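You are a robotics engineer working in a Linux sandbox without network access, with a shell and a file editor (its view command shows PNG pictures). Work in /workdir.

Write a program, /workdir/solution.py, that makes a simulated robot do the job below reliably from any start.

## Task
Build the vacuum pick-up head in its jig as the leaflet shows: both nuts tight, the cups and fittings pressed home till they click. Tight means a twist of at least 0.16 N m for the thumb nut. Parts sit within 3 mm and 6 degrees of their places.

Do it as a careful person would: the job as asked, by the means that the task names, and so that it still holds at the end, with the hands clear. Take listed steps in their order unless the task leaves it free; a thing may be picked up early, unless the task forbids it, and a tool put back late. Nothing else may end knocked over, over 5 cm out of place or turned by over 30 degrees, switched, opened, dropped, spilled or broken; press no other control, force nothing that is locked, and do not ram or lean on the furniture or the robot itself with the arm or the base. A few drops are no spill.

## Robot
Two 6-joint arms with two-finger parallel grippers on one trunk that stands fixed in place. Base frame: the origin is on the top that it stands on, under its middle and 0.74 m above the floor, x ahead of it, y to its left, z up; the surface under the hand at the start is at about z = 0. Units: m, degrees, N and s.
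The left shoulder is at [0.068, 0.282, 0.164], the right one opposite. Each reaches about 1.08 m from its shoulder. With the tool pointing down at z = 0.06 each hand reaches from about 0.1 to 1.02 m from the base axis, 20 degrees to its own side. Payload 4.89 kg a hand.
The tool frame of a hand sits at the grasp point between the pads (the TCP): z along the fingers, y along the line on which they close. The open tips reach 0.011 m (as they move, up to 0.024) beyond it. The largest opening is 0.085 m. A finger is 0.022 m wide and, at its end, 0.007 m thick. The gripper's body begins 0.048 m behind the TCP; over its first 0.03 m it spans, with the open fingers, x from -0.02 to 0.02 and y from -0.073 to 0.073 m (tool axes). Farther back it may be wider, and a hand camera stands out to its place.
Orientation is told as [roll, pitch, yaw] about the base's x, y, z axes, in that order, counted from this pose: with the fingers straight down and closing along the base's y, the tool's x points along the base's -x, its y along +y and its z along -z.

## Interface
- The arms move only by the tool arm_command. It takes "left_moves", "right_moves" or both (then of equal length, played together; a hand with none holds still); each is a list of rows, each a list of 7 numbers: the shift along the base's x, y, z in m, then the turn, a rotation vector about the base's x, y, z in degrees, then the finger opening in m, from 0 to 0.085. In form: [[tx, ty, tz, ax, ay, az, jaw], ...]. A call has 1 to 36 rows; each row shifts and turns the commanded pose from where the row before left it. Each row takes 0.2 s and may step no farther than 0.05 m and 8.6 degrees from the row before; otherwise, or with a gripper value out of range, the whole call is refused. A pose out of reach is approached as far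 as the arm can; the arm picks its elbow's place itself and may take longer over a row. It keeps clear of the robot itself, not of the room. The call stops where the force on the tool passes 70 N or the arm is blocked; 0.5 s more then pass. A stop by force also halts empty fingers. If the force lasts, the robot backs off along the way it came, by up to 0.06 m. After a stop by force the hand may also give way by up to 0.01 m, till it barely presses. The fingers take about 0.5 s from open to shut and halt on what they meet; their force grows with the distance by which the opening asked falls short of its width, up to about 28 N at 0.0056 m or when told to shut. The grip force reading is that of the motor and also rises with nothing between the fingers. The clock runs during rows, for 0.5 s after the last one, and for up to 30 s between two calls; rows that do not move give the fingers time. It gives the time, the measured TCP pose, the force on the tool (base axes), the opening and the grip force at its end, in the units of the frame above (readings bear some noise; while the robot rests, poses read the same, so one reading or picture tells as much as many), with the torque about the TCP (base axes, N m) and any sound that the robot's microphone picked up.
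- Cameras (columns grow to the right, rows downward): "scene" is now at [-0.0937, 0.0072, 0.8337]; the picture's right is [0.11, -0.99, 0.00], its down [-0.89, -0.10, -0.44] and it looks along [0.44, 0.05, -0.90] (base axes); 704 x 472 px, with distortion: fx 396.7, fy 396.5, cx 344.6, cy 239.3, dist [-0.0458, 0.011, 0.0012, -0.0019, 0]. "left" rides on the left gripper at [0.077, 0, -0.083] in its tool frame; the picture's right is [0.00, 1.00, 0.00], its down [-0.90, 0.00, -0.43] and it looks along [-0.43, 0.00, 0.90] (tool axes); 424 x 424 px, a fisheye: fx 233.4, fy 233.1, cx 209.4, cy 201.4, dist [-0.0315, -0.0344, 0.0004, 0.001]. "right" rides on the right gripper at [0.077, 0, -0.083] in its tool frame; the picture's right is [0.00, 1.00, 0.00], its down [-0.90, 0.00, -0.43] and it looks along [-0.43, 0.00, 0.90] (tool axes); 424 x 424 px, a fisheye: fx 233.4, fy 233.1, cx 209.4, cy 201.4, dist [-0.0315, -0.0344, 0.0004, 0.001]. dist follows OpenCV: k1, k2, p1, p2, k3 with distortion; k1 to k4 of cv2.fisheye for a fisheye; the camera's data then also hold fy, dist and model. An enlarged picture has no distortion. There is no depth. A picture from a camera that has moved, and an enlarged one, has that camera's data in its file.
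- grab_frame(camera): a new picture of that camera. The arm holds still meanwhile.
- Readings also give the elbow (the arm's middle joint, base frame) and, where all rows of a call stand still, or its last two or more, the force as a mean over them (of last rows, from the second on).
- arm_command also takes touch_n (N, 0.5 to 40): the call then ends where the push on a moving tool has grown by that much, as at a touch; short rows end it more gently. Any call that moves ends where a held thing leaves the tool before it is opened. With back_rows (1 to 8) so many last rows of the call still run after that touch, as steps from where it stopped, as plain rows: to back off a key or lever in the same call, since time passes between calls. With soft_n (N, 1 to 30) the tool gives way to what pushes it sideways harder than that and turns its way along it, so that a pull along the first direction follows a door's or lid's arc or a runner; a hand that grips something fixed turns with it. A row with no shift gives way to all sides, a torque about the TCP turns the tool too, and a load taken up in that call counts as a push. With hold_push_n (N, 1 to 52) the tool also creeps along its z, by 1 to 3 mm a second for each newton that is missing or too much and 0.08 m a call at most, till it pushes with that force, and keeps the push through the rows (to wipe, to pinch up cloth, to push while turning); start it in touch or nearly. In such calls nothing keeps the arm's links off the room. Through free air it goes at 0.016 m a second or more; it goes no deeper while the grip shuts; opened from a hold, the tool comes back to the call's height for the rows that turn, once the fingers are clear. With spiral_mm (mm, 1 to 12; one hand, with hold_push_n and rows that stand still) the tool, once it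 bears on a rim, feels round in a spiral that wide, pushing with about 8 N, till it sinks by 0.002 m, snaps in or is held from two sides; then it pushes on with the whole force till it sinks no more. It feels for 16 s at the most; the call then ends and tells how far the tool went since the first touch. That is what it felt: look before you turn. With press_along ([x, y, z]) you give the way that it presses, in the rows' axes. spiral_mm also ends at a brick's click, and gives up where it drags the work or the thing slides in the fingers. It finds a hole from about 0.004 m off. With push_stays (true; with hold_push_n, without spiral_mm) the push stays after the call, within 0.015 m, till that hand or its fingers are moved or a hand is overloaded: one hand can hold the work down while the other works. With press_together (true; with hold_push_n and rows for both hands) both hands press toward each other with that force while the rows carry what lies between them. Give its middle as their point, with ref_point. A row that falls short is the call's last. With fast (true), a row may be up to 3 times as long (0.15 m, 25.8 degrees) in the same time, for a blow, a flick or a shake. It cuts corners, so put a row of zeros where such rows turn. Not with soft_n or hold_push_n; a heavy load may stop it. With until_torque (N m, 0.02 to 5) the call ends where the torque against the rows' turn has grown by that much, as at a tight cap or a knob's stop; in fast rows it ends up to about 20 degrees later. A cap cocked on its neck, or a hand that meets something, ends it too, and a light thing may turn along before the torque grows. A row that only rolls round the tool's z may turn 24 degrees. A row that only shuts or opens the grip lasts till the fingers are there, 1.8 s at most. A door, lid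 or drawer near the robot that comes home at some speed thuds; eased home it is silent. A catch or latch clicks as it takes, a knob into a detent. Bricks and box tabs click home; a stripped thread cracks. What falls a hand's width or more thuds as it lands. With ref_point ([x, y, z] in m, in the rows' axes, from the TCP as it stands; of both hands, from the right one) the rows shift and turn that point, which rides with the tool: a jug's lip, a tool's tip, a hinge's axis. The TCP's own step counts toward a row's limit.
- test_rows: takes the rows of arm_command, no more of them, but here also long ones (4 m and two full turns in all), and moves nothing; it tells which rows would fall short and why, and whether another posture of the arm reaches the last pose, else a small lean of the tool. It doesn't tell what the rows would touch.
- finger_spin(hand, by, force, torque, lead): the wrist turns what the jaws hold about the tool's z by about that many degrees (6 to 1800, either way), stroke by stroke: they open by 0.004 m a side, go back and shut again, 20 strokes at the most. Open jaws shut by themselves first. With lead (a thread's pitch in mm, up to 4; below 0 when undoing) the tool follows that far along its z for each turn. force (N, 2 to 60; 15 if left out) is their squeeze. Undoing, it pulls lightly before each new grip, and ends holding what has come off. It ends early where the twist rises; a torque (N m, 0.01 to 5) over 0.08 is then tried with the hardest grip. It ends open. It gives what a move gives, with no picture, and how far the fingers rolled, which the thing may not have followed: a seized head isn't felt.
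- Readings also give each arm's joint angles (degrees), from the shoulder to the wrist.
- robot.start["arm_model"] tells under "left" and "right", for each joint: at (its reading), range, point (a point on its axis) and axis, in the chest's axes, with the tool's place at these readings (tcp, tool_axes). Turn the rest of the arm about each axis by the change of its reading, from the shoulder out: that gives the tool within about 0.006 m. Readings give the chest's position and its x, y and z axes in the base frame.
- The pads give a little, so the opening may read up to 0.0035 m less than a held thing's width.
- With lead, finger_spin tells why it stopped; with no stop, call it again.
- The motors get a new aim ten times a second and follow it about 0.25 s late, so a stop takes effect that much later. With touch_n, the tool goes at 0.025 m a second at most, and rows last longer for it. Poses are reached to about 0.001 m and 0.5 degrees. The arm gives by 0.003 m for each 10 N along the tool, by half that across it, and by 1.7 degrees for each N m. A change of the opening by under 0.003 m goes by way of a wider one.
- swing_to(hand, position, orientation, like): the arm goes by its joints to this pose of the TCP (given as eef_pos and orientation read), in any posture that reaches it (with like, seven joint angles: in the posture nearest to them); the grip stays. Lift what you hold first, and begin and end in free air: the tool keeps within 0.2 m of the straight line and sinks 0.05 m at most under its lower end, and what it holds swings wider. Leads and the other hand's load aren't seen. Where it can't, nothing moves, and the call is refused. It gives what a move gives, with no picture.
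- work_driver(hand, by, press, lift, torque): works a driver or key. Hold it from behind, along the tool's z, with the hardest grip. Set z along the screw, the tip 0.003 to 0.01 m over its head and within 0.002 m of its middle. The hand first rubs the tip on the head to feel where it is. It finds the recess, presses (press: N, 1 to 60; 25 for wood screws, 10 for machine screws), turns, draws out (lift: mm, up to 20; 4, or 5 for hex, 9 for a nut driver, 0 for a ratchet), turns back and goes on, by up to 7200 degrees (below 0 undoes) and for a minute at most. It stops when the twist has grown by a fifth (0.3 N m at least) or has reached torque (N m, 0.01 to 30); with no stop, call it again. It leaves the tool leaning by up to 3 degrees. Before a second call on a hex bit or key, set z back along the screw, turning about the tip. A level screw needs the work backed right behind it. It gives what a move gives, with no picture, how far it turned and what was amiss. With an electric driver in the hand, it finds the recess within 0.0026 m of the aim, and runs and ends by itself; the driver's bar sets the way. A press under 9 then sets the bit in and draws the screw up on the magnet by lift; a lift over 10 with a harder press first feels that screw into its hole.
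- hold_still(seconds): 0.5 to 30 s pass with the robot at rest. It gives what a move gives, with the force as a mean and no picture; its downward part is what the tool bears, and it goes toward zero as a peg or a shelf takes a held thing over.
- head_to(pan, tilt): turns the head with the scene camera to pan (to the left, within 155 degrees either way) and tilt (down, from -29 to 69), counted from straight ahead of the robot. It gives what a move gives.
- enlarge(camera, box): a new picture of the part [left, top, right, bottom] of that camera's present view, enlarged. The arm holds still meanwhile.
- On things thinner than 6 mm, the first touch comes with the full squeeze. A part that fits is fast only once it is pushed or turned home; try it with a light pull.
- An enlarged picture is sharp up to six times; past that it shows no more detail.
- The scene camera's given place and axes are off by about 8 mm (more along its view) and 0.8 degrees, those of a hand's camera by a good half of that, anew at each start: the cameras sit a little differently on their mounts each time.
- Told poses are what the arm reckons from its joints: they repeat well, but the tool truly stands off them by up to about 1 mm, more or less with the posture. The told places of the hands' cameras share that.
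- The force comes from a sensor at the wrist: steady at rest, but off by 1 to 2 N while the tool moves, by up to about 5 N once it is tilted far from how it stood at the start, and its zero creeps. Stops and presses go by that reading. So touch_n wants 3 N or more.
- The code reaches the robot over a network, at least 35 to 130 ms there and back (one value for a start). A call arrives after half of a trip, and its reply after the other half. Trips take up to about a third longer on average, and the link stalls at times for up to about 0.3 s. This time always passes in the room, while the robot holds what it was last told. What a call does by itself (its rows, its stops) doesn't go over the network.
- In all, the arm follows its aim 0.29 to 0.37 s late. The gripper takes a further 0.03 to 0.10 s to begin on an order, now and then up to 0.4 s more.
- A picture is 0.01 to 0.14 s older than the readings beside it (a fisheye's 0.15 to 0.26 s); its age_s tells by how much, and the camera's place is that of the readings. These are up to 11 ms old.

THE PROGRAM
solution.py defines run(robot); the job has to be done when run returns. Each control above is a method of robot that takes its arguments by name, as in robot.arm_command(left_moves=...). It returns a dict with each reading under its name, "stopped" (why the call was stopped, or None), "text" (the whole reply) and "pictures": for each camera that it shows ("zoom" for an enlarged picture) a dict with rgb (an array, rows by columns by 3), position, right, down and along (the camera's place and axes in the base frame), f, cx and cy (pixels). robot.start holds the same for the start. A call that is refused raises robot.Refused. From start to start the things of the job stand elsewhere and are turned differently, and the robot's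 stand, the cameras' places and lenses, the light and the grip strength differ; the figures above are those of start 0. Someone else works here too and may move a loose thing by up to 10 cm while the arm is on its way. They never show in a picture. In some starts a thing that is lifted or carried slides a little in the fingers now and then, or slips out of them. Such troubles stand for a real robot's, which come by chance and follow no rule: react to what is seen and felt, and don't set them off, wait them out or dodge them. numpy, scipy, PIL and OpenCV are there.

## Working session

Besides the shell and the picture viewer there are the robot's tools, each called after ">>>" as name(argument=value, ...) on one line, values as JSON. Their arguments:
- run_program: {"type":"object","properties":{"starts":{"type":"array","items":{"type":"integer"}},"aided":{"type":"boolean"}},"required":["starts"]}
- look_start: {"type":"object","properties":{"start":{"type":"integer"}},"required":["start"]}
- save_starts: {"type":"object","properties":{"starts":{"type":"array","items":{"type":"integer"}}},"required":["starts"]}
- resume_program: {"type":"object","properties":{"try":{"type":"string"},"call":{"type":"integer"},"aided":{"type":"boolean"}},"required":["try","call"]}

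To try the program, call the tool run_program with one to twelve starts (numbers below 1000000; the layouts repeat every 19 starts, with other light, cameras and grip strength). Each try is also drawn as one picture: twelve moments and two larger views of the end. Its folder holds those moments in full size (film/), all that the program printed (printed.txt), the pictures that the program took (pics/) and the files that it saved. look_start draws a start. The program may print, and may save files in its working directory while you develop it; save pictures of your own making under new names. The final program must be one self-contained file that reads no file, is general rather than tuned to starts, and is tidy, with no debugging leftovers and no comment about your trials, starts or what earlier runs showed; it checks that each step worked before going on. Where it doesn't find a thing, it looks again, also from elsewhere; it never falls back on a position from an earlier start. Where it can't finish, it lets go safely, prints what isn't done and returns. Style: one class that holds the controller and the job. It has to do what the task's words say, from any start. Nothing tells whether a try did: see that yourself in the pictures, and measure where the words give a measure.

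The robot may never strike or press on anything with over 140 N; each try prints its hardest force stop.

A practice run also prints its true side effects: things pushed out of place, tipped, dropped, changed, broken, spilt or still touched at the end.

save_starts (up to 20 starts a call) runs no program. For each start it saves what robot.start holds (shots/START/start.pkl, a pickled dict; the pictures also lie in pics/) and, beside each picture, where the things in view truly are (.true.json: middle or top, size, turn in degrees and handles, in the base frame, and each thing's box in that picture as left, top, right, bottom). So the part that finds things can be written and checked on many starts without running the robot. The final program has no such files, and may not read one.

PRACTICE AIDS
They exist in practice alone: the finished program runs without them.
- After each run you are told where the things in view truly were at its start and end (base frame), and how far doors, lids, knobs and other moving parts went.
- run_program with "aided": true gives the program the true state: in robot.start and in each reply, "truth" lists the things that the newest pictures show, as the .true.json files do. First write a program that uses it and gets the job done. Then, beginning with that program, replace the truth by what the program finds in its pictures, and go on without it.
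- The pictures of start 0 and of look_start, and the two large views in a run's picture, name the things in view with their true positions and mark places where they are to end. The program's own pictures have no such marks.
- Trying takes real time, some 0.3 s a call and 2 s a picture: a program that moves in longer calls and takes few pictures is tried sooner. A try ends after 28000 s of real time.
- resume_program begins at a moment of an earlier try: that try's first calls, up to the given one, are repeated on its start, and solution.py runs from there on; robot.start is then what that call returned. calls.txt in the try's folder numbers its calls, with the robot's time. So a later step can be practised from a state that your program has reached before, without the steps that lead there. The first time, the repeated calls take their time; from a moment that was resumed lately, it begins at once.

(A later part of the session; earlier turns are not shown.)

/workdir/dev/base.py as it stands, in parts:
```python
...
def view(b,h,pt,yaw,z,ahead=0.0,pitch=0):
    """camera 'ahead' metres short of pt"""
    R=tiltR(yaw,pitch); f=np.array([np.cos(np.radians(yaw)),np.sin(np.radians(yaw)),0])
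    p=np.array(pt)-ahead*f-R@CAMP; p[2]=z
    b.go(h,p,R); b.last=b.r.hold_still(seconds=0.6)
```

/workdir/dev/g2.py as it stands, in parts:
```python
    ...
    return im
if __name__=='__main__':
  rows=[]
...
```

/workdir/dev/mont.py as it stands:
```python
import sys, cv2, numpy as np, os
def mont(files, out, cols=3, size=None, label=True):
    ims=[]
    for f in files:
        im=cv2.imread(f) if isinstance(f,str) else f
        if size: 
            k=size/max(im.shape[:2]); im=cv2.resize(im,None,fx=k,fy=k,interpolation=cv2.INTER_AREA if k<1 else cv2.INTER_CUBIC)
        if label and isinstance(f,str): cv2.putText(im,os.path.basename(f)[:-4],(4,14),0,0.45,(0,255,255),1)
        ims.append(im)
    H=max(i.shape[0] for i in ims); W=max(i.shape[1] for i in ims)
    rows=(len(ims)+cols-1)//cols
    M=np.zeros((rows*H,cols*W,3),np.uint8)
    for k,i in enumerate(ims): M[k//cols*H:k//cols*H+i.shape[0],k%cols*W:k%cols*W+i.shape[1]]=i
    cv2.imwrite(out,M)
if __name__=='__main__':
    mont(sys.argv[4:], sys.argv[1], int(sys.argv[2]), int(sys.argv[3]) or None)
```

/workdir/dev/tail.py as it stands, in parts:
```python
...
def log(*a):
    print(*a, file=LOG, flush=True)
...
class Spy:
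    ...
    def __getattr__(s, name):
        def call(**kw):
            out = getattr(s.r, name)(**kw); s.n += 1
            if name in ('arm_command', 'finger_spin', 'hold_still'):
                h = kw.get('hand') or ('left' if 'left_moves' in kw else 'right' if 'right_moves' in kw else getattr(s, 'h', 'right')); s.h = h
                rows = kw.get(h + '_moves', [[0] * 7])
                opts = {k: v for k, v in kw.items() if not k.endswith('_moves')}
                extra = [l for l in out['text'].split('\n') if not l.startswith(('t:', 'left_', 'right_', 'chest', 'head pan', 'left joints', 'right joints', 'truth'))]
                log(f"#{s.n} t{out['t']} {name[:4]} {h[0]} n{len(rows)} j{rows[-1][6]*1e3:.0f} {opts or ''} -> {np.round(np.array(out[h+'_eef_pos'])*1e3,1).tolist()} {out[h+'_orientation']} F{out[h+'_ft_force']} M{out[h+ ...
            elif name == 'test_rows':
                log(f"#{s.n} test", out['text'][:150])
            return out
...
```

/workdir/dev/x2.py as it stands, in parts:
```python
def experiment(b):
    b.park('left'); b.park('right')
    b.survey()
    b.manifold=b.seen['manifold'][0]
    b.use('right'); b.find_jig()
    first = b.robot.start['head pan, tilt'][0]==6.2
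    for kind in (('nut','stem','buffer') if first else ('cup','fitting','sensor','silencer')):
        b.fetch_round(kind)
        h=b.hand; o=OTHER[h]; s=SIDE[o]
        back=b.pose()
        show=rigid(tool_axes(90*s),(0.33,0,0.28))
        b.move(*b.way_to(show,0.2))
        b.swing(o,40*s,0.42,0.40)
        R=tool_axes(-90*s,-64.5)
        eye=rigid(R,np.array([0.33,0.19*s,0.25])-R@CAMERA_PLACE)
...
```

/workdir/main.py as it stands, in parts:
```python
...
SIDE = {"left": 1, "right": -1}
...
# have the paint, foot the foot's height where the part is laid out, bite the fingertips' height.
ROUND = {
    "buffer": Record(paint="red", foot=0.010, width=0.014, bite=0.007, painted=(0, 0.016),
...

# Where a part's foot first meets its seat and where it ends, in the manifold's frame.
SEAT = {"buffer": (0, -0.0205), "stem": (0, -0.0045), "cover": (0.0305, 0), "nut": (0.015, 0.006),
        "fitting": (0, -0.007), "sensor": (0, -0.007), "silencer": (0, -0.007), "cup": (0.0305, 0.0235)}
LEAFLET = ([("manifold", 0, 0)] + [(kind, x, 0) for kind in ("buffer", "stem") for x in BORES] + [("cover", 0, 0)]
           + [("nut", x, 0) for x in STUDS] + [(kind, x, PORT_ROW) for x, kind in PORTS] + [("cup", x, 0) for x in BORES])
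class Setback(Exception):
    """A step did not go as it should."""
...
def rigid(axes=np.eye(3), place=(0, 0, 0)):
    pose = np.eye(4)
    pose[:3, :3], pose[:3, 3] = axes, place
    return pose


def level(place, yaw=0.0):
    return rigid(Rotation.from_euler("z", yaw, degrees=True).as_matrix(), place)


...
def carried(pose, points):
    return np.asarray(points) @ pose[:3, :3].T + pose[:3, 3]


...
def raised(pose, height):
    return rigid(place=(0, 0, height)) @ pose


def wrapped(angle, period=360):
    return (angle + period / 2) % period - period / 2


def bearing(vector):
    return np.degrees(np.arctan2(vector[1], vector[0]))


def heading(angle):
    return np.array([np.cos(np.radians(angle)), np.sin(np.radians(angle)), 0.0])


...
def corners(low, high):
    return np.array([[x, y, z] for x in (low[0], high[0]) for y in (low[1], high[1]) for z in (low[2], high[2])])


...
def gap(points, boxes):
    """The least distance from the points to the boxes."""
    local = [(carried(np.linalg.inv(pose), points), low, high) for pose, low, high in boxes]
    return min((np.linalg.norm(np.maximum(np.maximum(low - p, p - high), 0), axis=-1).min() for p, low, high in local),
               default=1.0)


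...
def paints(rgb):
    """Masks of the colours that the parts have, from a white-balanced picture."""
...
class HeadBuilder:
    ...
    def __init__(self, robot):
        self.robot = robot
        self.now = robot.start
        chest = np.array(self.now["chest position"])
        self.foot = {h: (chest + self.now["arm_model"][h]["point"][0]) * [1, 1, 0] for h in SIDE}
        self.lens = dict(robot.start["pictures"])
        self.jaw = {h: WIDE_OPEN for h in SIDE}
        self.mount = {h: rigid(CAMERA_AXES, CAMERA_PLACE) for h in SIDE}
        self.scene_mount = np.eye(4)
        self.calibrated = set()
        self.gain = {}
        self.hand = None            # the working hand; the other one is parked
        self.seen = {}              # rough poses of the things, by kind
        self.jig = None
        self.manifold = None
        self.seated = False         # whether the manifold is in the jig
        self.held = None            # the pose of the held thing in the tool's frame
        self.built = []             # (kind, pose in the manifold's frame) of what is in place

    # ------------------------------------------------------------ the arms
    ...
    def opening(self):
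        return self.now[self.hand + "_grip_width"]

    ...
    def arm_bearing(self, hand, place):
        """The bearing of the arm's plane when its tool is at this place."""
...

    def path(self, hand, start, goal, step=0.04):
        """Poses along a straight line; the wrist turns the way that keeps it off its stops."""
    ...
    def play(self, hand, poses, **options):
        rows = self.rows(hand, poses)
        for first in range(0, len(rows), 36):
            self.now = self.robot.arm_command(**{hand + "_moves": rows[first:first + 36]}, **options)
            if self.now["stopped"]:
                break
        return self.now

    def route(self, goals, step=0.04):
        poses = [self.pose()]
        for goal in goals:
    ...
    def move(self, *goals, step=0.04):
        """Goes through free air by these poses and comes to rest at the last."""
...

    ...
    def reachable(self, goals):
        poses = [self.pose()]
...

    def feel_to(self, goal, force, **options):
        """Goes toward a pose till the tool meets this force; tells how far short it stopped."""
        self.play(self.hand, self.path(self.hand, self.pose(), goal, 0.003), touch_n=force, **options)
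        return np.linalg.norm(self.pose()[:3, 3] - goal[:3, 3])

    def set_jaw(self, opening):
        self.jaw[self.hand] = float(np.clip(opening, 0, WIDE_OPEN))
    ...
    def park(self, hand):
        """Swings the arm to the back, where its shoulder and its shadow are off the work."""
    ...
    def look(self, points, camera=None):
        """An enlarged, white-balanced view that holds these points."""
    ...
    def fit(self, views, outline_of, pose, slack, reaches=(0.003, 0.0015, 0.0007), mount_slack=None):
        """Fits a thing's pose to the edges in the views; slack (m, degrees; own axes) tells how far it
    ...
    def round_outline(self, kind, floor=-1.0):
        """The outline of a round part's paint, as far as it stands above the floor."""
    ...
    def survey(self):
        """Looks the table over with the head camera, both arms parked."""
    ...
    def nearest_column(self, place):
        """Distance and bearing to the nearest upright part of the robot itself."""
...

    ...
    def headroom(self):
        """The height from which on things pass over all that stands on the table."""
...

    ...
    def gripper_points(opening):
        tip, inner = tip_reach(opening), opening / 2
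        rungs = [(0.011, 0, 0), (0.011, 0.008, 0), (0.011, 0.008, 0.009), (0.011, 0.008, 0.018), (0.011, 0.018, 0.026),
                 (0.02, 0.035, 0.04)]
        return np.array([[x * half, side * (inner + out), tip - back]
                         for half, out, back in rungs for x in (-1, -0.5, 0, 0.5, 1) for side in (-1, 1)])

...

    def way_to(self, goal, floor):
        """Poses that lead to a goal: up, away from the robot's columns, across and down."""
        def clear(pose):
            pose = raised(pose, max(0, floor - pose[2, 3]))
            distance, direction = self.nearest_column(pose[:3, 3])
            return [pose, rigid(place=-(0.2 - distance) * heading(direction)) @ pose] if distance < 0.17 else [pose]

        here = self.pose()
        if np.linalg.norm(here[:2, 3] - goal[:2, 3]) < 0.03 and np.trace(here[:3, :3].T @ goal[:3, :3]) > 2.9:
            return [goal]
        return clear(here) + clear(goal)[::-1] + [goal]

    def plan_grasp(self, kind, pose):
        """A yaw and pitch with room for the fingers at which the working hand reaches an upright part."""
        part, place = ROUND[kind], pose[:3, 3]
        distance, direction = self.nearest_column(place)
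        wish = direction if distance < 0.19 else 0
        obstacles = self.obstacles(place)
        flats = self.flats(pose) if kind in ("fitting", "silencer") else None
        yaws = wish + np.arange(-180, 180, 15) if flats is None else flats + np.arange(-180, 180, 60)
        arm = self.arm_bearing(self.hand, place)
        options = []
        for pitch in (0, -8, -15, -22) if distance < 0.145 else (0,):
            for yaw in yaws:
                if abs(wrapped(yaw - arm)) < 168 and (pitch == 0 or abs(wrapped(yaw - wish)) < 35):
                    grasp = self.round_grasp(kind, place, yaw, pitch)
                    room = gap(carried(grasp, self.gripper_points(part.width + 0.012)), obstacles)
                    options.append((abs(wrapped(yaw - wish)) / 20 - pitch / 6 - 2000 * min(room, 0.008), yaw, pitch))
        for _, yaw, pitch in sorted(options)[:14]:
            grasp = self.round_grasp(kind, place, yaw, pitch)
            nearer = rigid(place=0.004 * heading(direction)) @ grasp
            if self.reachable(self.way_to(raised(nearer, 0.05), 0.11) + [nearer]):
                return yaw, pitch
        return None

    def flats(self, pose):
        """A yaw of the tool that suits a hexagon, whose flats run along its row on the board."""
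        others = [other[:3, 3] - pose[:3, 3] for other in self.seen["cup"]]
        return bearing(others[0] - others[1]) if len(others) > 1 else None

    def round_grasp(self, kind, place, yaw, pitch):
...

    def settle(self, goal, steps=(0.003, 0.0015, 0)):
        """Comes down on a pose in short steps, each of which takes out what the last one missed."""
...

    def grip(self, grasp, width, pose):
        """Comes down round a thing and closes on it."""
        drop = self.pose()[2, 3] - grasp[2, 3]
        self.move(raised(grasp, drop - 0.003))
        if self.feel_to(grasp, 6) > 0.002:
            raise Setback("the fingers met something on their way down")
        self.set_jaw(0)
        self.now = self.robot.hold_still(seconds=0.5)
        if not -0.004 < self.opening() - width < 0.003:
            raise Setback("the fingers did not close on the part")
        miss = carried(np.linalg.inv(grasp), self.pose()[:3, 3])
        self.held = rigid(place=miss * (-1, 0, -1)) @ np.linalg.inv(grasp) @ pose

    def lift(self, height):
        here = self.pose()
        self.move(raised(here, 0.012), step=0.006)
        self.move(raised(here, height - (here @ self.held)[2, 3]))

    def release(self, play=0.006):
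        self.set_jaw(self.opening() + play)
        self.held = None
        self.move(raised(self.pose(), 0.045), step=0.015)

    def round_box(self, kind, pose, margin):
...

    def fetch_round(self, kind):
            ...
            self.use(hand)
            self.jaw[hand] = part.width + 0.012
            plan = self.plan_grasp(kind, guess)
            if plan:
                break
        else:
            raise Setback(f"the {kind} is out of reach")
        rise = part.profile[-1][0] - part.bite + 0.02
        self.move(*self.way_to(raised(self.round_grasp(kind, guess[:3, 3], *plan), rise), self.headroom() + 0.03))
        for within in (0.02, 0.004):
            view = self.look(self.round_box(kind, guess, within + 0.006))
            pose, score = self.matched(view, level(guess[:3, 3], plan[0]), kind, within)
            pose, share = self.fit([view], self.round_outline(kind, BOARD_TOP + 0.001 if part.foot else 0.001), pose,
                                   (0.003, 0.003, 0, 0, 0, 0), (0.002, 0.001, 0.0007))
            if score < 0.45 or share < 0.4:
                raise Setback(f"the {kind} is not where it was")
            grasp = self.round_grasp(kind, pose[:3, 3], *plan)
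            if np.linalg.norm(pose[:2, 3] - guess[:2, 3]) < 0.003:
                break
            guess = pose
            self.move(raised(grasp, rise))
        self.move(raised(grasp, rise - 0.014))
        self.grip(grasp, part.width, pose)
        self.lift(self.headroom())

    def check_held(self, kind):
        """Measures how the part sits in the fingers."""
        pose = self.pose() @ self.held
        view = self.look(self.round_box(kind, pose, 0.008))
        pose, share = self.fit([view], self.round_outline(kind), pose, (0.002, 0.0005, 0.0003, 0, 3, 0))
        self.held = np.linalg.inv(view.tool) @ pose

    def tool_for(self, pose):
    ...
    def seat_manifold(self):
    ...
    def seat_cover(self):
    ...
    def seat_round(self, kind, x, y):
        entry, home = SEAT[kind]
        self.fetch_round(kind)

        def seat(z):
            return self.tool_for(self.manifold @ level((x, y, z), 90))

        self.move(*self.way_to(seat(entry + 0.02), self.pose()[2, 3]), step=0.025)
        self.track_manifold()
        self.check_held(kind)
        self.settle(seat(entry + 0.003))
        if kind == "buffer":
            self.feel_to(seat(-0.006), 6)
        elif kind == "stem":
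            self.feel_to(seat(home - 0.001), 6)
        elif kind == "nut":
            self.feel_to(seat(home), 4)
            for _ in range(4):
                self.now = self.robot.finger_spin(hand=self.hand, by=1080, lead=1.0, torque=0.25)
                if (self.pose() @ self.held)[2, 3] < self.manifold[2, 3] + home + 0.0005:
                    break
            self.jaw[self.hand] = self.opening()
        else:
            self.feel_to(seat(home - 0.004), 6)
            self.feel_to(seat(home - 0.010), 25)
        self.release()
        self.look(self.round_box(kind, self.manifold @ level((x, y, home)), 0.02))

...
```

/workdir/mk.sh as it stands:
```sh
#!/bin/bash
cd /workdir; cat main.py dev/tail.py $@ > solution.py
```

```bash
cd /workdir && tail -n 14 runs/010_start0/log.txt | head -5 | cut -c1-200; grep SHOW runs/010_start1/log.txt; cat > dev/pv.py <<'EOF'
import sys,pickle,cv2,numpy as np
sys.path.insert(0,'/workdir')
from main import *
def load(path):
    d=pickle.load(open(path,'rb')); v=Record(**d)
    v.rgb=cv2.GaussianBlur(v.raw.astype(np.float32),(0,0),0.9)*v.gain; v.paints=paints(v.rgb); return v
def bgr(v,gamma=1.0):
    return (255*np.clip(v.raw*v.gain/255,0,1)**gamma).astype(np.uint8)[:,:,::-1].copy()
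def sheet(ims,out,cols,size):
    ims=[cv2.resize(i,(size,size),interpolation=cv2.INTER_AREA if size<i.shape[0] else cv2.INTER_CUBIC) for i in ims]
    while len(ims)%cols: ims.append(np.zeros_like(ims[0]))
    cv2.imwrite(out,np.vstack([np.hstack(ims[i:i+cols]) for i in range(0,len(ims),cols)]))
def label(im,t):
    cv2.putText(im,t,(3,14),cv2.FONT_HERSHEY_SIMPLEX,0.5,(0,255,255),1,cv2.LINE_AA); return im
if __name__=='__main__':
    run=sys.argv[1]; cols=int(sys.argv[2]); size=int(sys.argv[3])
    sheet([label(bgr(load(f'/workdir/runs/{run}/v{int(n):04d}.pkl'),0.7),n) for n in sys.argv[4:]],'/tmp/m.png',cols,size)
EOF
python3 dev/pv.py 010_start1 4 424 $(grep SHOW runs/010_start1/log.txt | awk '{print $4}')
```

```text
#32 test every row is in reach
#33 t66.8 arm_ r n18 j34  -> [309.6, 98.2, 58.6] [0.0, 0.0, -0.1] F[-0.3, 0.0, 0.2] M[0.03, -0.03, 0.02] w34.0 g0.0 
   fit v[34] outline share 0.00 pose [334.7 82.2 -0.0] ypr[0. 0. 0.] delta [0.0 0.0 0.0] ypr[0. 0. 0.]
Traceback (most recent call last):
  File "solution.py", line 978, in run
SHOW cup 0 71
SHOW cup -50 74
SHOW fitting 0 100
SHOW fitting -50 103
SHOW sensor 0 128
SHOW sensor -50 131
SHOW silencer 0 158
SHOW silencer -50 161
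```

View /tmp/m.png

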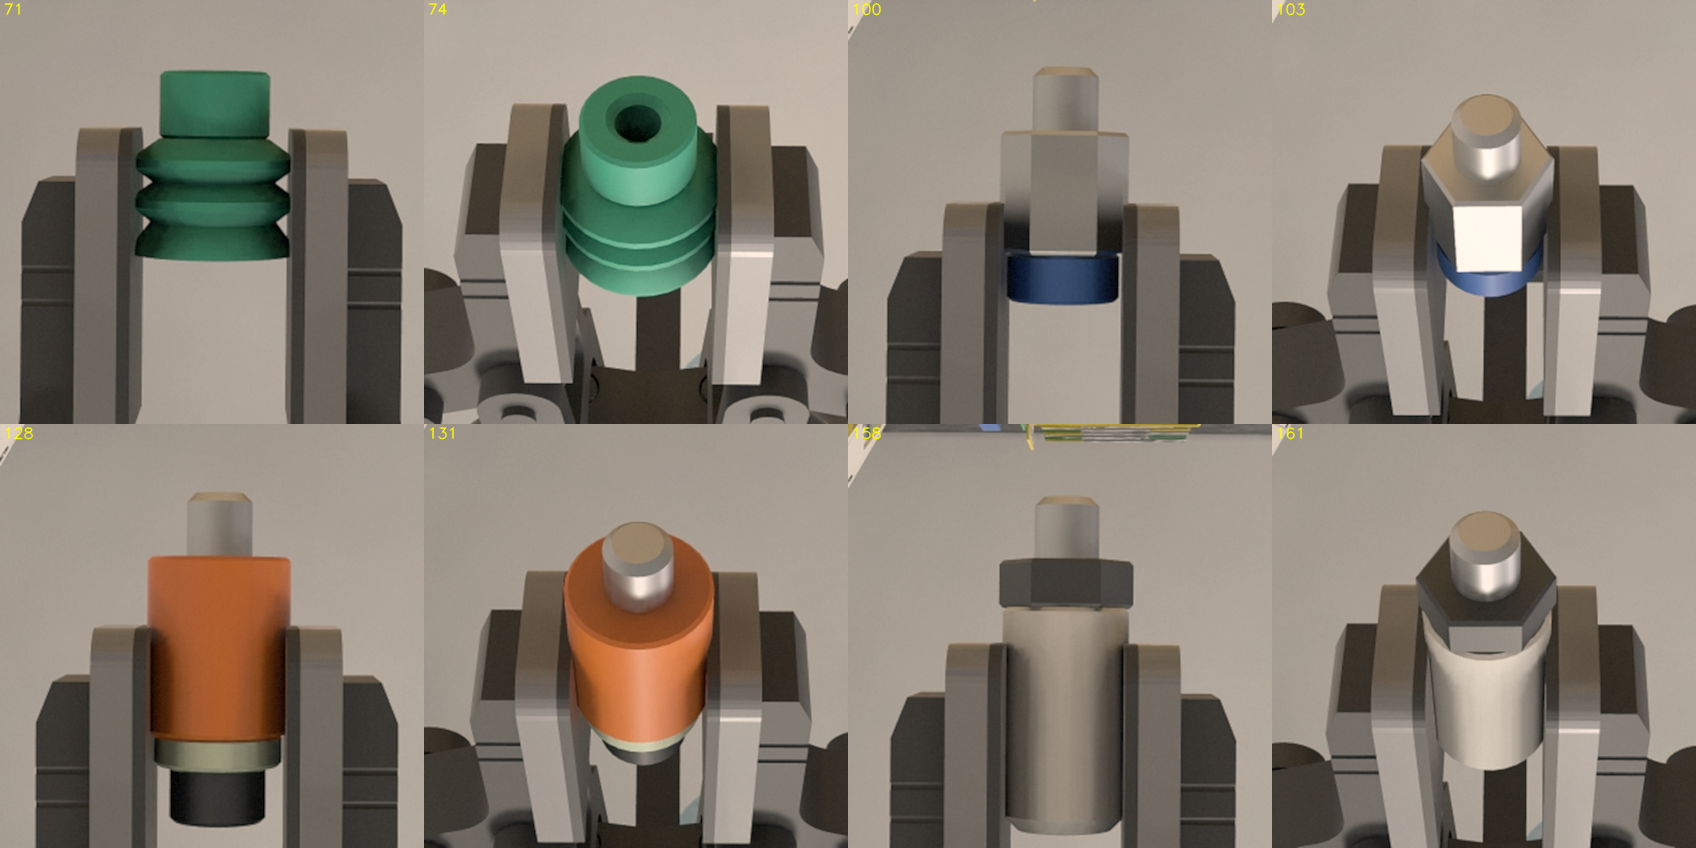

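```bash
cd /workdir && python3 dev/mont.py /tmp/m.png 3 500 runs/010_start0/f0034.png runs/009_start0/f0276.png runs/009_start0/f0250.png; sed -i 's/if first else/if not first else/' dev/x2.py; ./mk.sh dev/x2.py; ls runs/010_start0/film | head -20
```

```text
00_0s.png
01_11s.png
02_21s.png
03_23s.png
04_31s.png
05_36s.png
06_42s.png
07_48s.png
08_55s.png
09_62s.png
10_67s.png
11_67s.png
```

View /tmp/m.png

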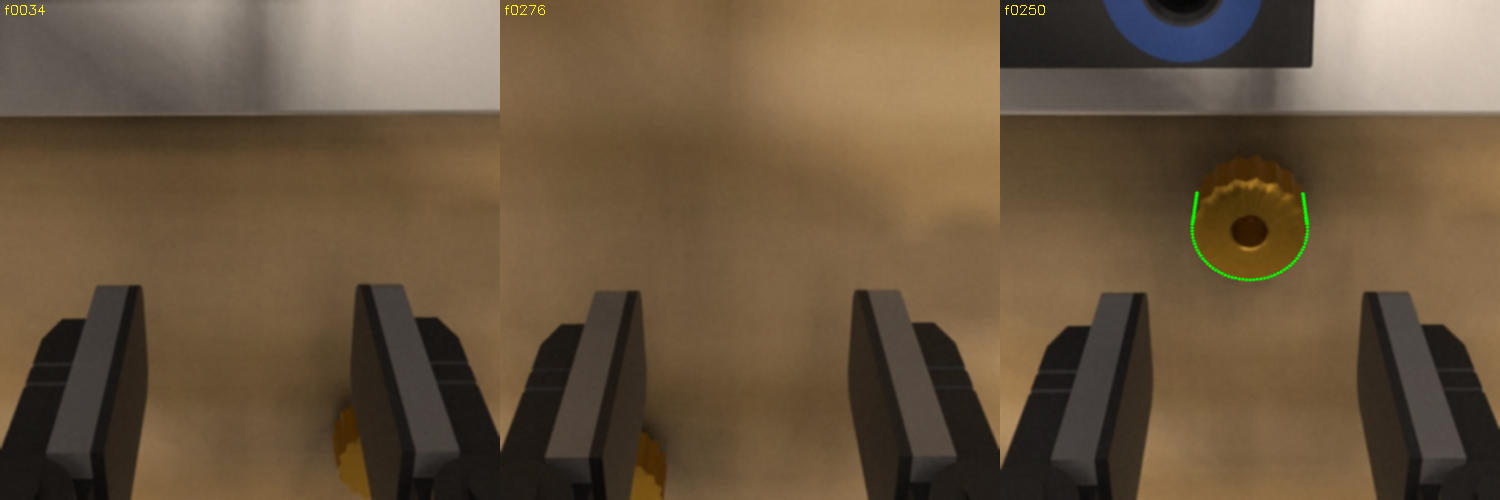

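>>> run_program(starts=[1])

```text
start 1: the program ran to its end; ended at 256 s after 138 calls; force stops 0; side effects: none; picture: runs/011_start1/film.png
truly, at the start (base frame, m): vacuum manifold middle [0.436, 0.253, 0.021], turned -72.0 degrees; cover plate middle [0.359, -0.286, 0.017], turned -65.0 degrees; cup stem middle [0.162, 0.32, 0.028], turned -81.0 degrees; cup stem middle [0.169, 0.274, 0.028], turned -81.0 degrees; stem buffer middle [0.125, 0.221, 0.018], turned -81.0 degrees; cup stem middle [0.177, 0.229, 0.028], turned -81.0 degrees; stem buffer middle [0.132, 0.175, 0.018], turned -81.0 degrees; cup stem middle [0.184, 0.183, 0.028], turned -81.0 degrees; suction cup middle [0.086, -0.141, 0.022], turned -58.0 degrees; suction cup middle [0.11, -0.18, 0.022], turned -58.0 degrees; suction cup middle [0.134, -0.219, 0.022], turned -58.0 degrees; suction cup middle [0.159, -0.258, 0.022], turned -58.0 degrees; air fitting middle [0.179, -0.191, 0.021], turned -58.0 degrees; air fitting middle [0.13, -0.113, 0.021], turned -58.0 degrees; vacuum sensor middle [0.203, -0.23, 0.027], turned -58.0 degrees; exhaust silencer middle [0.154, -0.152, 0.027], turned -58.0 degrees
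truly, at the end (base frame, m): vacuum manifold middle [0.436, 0.253, 0.021], turned -72.0 degrees; cover plate middle [0.359, -0.286, 0.017], turned -65.0 degrees; cup stem middle [0.162, 0.32, 0.028], turned -81.0 degrees; cup stem middle [0.169, 0.274, 0.028], turned -81.0 degrees; stem buffer middle [0.125, 0.221, 0.018], turned -81.0 degrees; cup stem middle [0.177, 0.229, 0.028], turned -81.0 degrees; stem buffer middle [0.132, 0.175, 0.018], turned -81.0 degrees; cup stem middle [0.184, 0.183, 0.028], turned -81.0 degrees; suction cup middle [0.086, -0.141, 0.022], turned -58.0 degrees; suction cup middle [0.11, -0.18, 0.022], turned -58.0 degrees; suction cup middle [0.134, -0.219, 0.022], turned -58.0 degrees; suction cup middle [0.159, -0.258, 0.022], turned -58.0 degrees; air fitting middle [0.179, -0.191, 0.021], turned -58.0 degrees; air fitting middle [0.13, -0.113, 0.021], turned -58.0 degrees; vacuum sensor middle [0.203, -0.23, 0.027], turned -58.0 degrees; exhaust silencer middle [0.154, -0.152, 0.027], turned -58.0 degrees
Traceback (most recent call last):
  File "solution.py", line 978, in run
    experiment(b) if 'experiment' in globals() else b.build()
    ~~~~~~~~~~^^^
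  File "solution.py", line 988, in experiment
    b.fetch_round(kind)
    ~~~~~~~~~~~~~^^^^^^
  File "solution.py", line 805, in fetch_round
    raise Setback(f"the {kind} is out of reach")
<run_path>.Setback: the buffer is out of reach
```

```bash
cd /workdir; grep -E "test" runs/011_start1/log.txt | tail -n 30 | cut -c1-200 | awk 'NR<=4 || NR==15|| NR==16 || NR==17'; grep -B3 "^#8[0-9] test" runs/011_start1/log.txt | head -8 | cut -c1-200; python3 dev/pv.py 011_start1 4 424 $(grep SHOW runs/011_start1/log.txt | awk '{print $4}')
```

```text
#32 test every row is in reach
#62 test every row is in reach
#90 test right hand would fall short: row 5, 6, 7 (row 5: the arm would meet the other arm; short by 0.008 m and 0.0 degrees; no clear posture reaches the last
#91 test right hand would fall short: row 5, 6, 7 (row 5: the arm would meet the other arm; short by 0.011 m and 0.0 degrees; no clear posture reaches the last
#102 test right hand would fall short: row 7, 8 (row 7: the arm would meet the robot's body; short by 0.008 m and 0.0 degrees; no clear posture reaches the last
#103 test right hand would fall short: row 4, 5, 6 (row 4: the arm would meet the other arm; short by 0.019 m and 0.0 degrees; no clear posture reaches the last
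#125 test left hand would fall short: row 4, 5, 6 (row 4: the arm would meet the robot's body; short by 0.08 m and 0.0 degrees; no clear posture reaches the las
```

View /tmp/m.png

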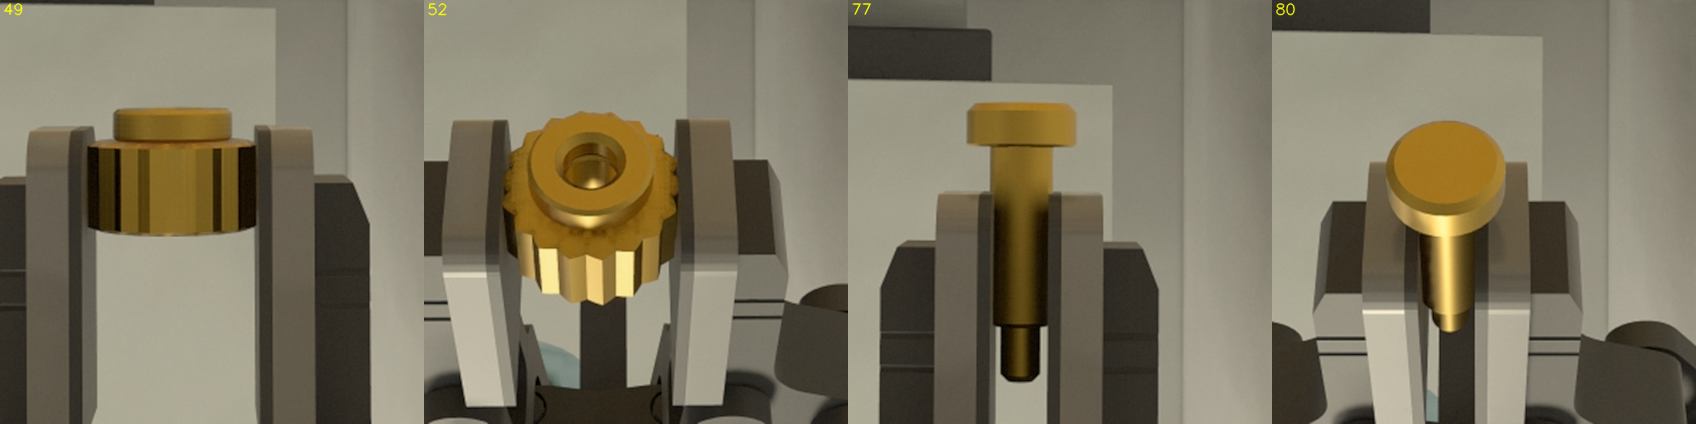

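```bash
cd /workdir && python3 - <<'EOF'
s=open('main.py').read()
a=s.index('ROUND = {'); b=s.index('# Where a part')
s=s[:a]+'''STUB = [(0, 0.003), (0.001, 0.004), (0.008, 0.004)]
ROUND = {
    "buffer": Record(paint="red", foot=0.010, width=0.014, bite=0.007, painted=(0, 0.016),
                     profile=[(0, 0.006), (0.001, 0.007), (0.015, 0.007), (0.016, 0.006)]),
    "stem": Record(paint="brass", foot=0.010, width=0.008, bite=0.012, painted=(0, 0.035),
                   profile=[(0, 0.0062), (0.0008, 0.007), (0.005, 0.007), (0.005, 0.004), (0.028, 0.004),
                            (0.028, 0.0025), (0.0342, 0.0025), (0.035, 0.0017)]),
    "nut": Record(paint="brass", foot=0.0, width=0.022, bite=0.004, painted=(0, 0.015),
                  profile=[(0, 0.0075), (0.004, 0.0075), (0.004, 0.0107), (0.0145, 0.0107), (0.015, 0.010)]),
    "fitting": Record(paint="blue", foot=0.006, width=0.014, bite=0.017, painted=(0.023, 0.029),
                      profile=STUB + [(0.008, 0.0075), (0.0229, 0.0075), (0.023, 0.007), (0.0284, 0.007), (0.029, 0.0064)]),
    "sensor": Record(paint="orange", foot=0.006, width=0.018, bite=0.018, painted=(0.0081, 0.030),
                     profile=STUB + [(0.0081, 0.009), (0.030, 0.009), (0.0301, 0.008), (0.034, 0.008), (0.034, 0.006),
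                                     (0.041, 0.006)]),
    "silencer": Record(paint="white", foot=0.006, width=0.0156, bite=0.020, painted=(0.014, 0.042),
                       profile=STUB + [(0.008, 0.008), (0.0139, 0.008), (0.014, 0.0078), (0.0405, 0.0078), (0.042, 0.0063)]),
    "cup": Record(paint="green", foot=0.010, width=0.0205, bite=0.008, painted=(0, 0.023),
                  profile=[(0, 0.007), (0.008, 0.007), (0.0115, 0.010), (0.014, 0.008), (0.0168, 0.010), (0.0193, 0.008),
                           (0.023, 0.0103)]),
}

'''+s[b:]
s=s.replace('''SEAT = {"buffer": (0, -0.0205), "stem": (0, -0.0045), "cover": (0.0305, 0), "nut": (0.015, 0.006),
        "fitting": (0, -0.007), "sensor": (0, -0.007), "silencer": (0, -0.007), "cup": (0.0305, 0.0235)}''',
'''SEAT = {"buffer": (0, -0.0215), "stem": (0, -0.0055), "cover": (0.0295, 0), "nut": (0.015, 0.006),
        "fitting": (0, -0.008), "sensor": (0, -0.008), "silencer": (0, -0.008), "cup": (0.0295, 0.0225)}''')
s=s.replace('''            if self.now["stopped"]:
                break
        return self.now
''','''            if self.now["stopped"]:
                break
        if self.held is not None and self.opening() < 0.003:
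            self.held = None
            raise Setback("the part slipped out of the fingers")
''')
s=s.replace('''        return np.linalg.norm(self.pose()[:3, 3] - goal[:3, 3])

    def set_jaw''','''        short = self.pose()[:3, 3] - goal[:3, 3]
        self.heard = self.now.get("heard")
        if not self.now["stopped"] and np.linalg.norm(short) > 0.0015:
            self.play(self.hand, [rigid(place=short) @ self.pose()])
        return np.linalg.norm(short)

    def set_jaw''')
a=s.index('    def way_to('); b=s.index('    def flats(')
s=s[:a]+'''    def way_to(self, goal, floor):
        """Poses that lead to a goal: up, away from the robot's columns, across and down."""
        def clear(pose):
            pose = rigid(place=pose[:3, 2] / pose[2, 2] * max(0, floor - pose[2, 3])) @ pose
            distance, direction = self.nearest_column(pose[:3, 3])
            return [pose, rigid(place=-(0.2 - distance) * heading(direction)) @ pose] if distance < 0.17 else [pose]

        here = self.pose()
        if np.linalg.norm(here[:2, 3] - goal[:2, 3]) < 0.03 and np.trace(here[:3, :3].T @ goal[:3, :3]) > 2.9:
            return [goal]
        return clear(here) + clear(goal)[::-1] + [goal]

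    def plan_grasp(self, kind, pose):
        """A yaw and pitch with room for the fingers at which the working hand reaches an upright part."""
        part, place = ROUND[kind], pose[:3, 3]
        distance, direction = self.nearest_column(place)
        wish = direction if distance < 0.19 else 0
        obstacles = self.obstacles(place)
        flats = self.flats(pose) if kind == "fitting" else None
        yaws = wish + np.arange(-180, 180, 15) if flats is None else flats + np.arange(-180, 180, 60)
        yaws = [yaw for yaw in yaws if abs(wrapped(yaw - self.arm_bearing(self.hand, place))) < 168]

        def cost(yaw):
            room = gap(carried(self.round_grasp(kind, place, yaw, pitch), self.gripper_points(part.width + 0.012)), obstacles)
            return abs(wrapped(yaw - wish)) - 30000 * min(room, 0.004)

        for pitch in (0, -8, -15, -22) if distance < 0.16 else (0,):
            for yaw in sorted(yaws, key=cost)[:2 if distance < 0.16 else 6]:
                nearer = rigid(place=0.003 * heading(direction)) @ self.round_grasp(kind, place, yaw, pitch)
                if self.reachable(self.way_to(nearer, 0.10) + [raised(nearer, 0.012)]):
                    return yaw, pitch
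        return None

'''+s[b:]
s=s.replace("return bearing(others[0] - others[1]) if len(others) > 1 else None","return bearing(others[0] - others[1]) + 30 if len(others) > 1 else None")
s=s.replace('''        self.move(raised(here, height - (here @ self.held)[2, 3]))
''','''        self.move(rigid(place=here[:3, 2] / here[2, 2] * (height - (here @ self.held)[2, 3] - 0.012)) @ raised(here, 0.012))
''')
s=s.replace("def release(self, play=0.006):","def release(self, play=0.005):")
s=s.replace('''        self.set_jaw(self.opening() + play)
        self.held = None
''','''        self.held = None
        self.set_jaw(self.opening() + play)
''')
s=s.replace('''        rungs = [(0.011, 0, 0), (0.011, 0.008, 0), (0.011, 0.008, 0.009), (0.011, 0.008, 0.018), (0.011, 0.018, 0.026),
                 (0.02, 0.035, 0.04)]''','''        rungs = [(0.011, 0, 0), (0.011, 0.0075, 0), (0.011, 0.0075, 0.009), (0.007, 0.012, 0.0065), (0.007, 0.015, 0.011),
                 (0.011, 0.0075, 0.02), (0.007, 0.015, 0.025), (0.02, 0.035, 0.04)]''')
s=s.replace('''        self.move(*self.way_to(raised(self.round_grasp(kind, guess[:3, 3], *plan), rise), self.headroom() + 0.03))''',
'''        self.move(*self.way_to(backed(self.round_grasp(kind, guess[:3, 3], *plan), rise), self.headroom() + 0.03))''')
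s=s.replace('''            self.move(raised(grasp, rise))
        self.move(raised(grasp, rise - 0.014))
        self.grip(grasp, part.width, pose)
''','''            self.move(backed(grasp, rise))
        self.grip(grasp, part.width, pose)
        self.look(self.round_box(kind, pose, 0.008))
''')
s=s.replace('''        drop = self.pose()[2, 3] - grasp[2, 3]
        self.move(raised(grasp, drop - 0.003))
''','''        drop = self.pose()[2, 3] - grasp[2, 3]
        self.move(backed(grasp, drop - 0.003))
''')
s=s.replace('''        self.now = self.robot.hold_still(seconds=0.5)
''','')
s=s.replace('''def wrapped(''','''def backed(pose, distance):
    """A tool's pose drawn back along its fingers."""
    return pose @ rigid(place=(0, 0, -distance))


def wrapped(''')
s=s.replace('''        pose, share = self.fit([view], self.round_outline(kind), pose, (0.002, 0.0005, 0.0003, 0, 3, 0))
        self.held = np.linalg.inv(view.tool) @ pose
''','''        pose, share = self.fit([view], self.round_outline(kind), pose, (0.002, 0.0005, 0, 0, 0, 0))
''')
s=s.replace('''        self.settle(seat(entry + 0.003))
''','''        self.settle(seat(entry + 0.003), (0.002, 0))
''')
s=s.replace("self.feel_to(seat(home - 0.010), 25)","self.feel_to(seat(home - 0.014), 25)")
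s=s.replace('''            for _ in range(4):
                self.now = self.robot.finger_spin(hand=self.hand, by=1080, lead=1.0, torque=0.25)
                if (self.pose() @ self.held)[2, 3] < self.manifold[2, 3] + home + 0.0005:
                    break''','''            for _ in range(6):
                self.now = self.robot.finger_spin(hand=self.hand, by=720, lead=1.0, torque=0.25)
                if "stopped:" in self.now["text"]:
                    break''')
open('main.py','w').write(s)
t=open('dev/tail.py').read()
t=t.replace("'head pan', 'left joints'","'head pan', 'stopped in', 'left joints'").replace("out['stopped'] or '', *extra)","(out['stopped'] or '').replace('the force on the tool changed by as much as was asked; the commanded pose now lies on the row\\'s line, as far along as the tool got','TOUCH'), *extra)\n                new = set(out) - s.keys; s.keys |= new\n                if new and s.n > 1: log('KEYS', {k: out[k] for k in new})")
t=t.replace("s.n = 0\n","s.n = 0; s.keys = set()\n")
t=t.replace("log(f\"#{s.n} test\", out['text'][:150])","log(f\"#{s.n} test\", out['text'][:110])")
open('dev/tail.py','w').write(t)
EOF
cat > dev/x3.py <<'EOF'
def experiment(b):
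    for hand in SIDE: b.park(hand)
    b.survey()
    for kind, x, y in LEAFLET:
        for attempt in range(3):
            log('STEP',kind,x,attempt)
            try:
                if kind == "manifold": b.seat_manifold()
                else:
                    b.seat_cover() if kind == "cover" else b.seat_round(kind, x, y)
                    b.built.append((kind, level((x, y, SEAT[kind][1]))))
                break
            except Setback as e:
                log('SETBACK',kind,e); print(kind,e)
                b.look(corners(b.pose()[:3,3]*[1,1,0]-(0.1,0.1,0),b.pose()[:3,3]*[1,1,0]+(0.1,0.1,0)))
                b.release(0.01); b.survey()
    b.move(raised(b.pose(), 0.1)); b.survey()
EOF
./mk.sh dev/x3.py
```

```text
(no output)
```

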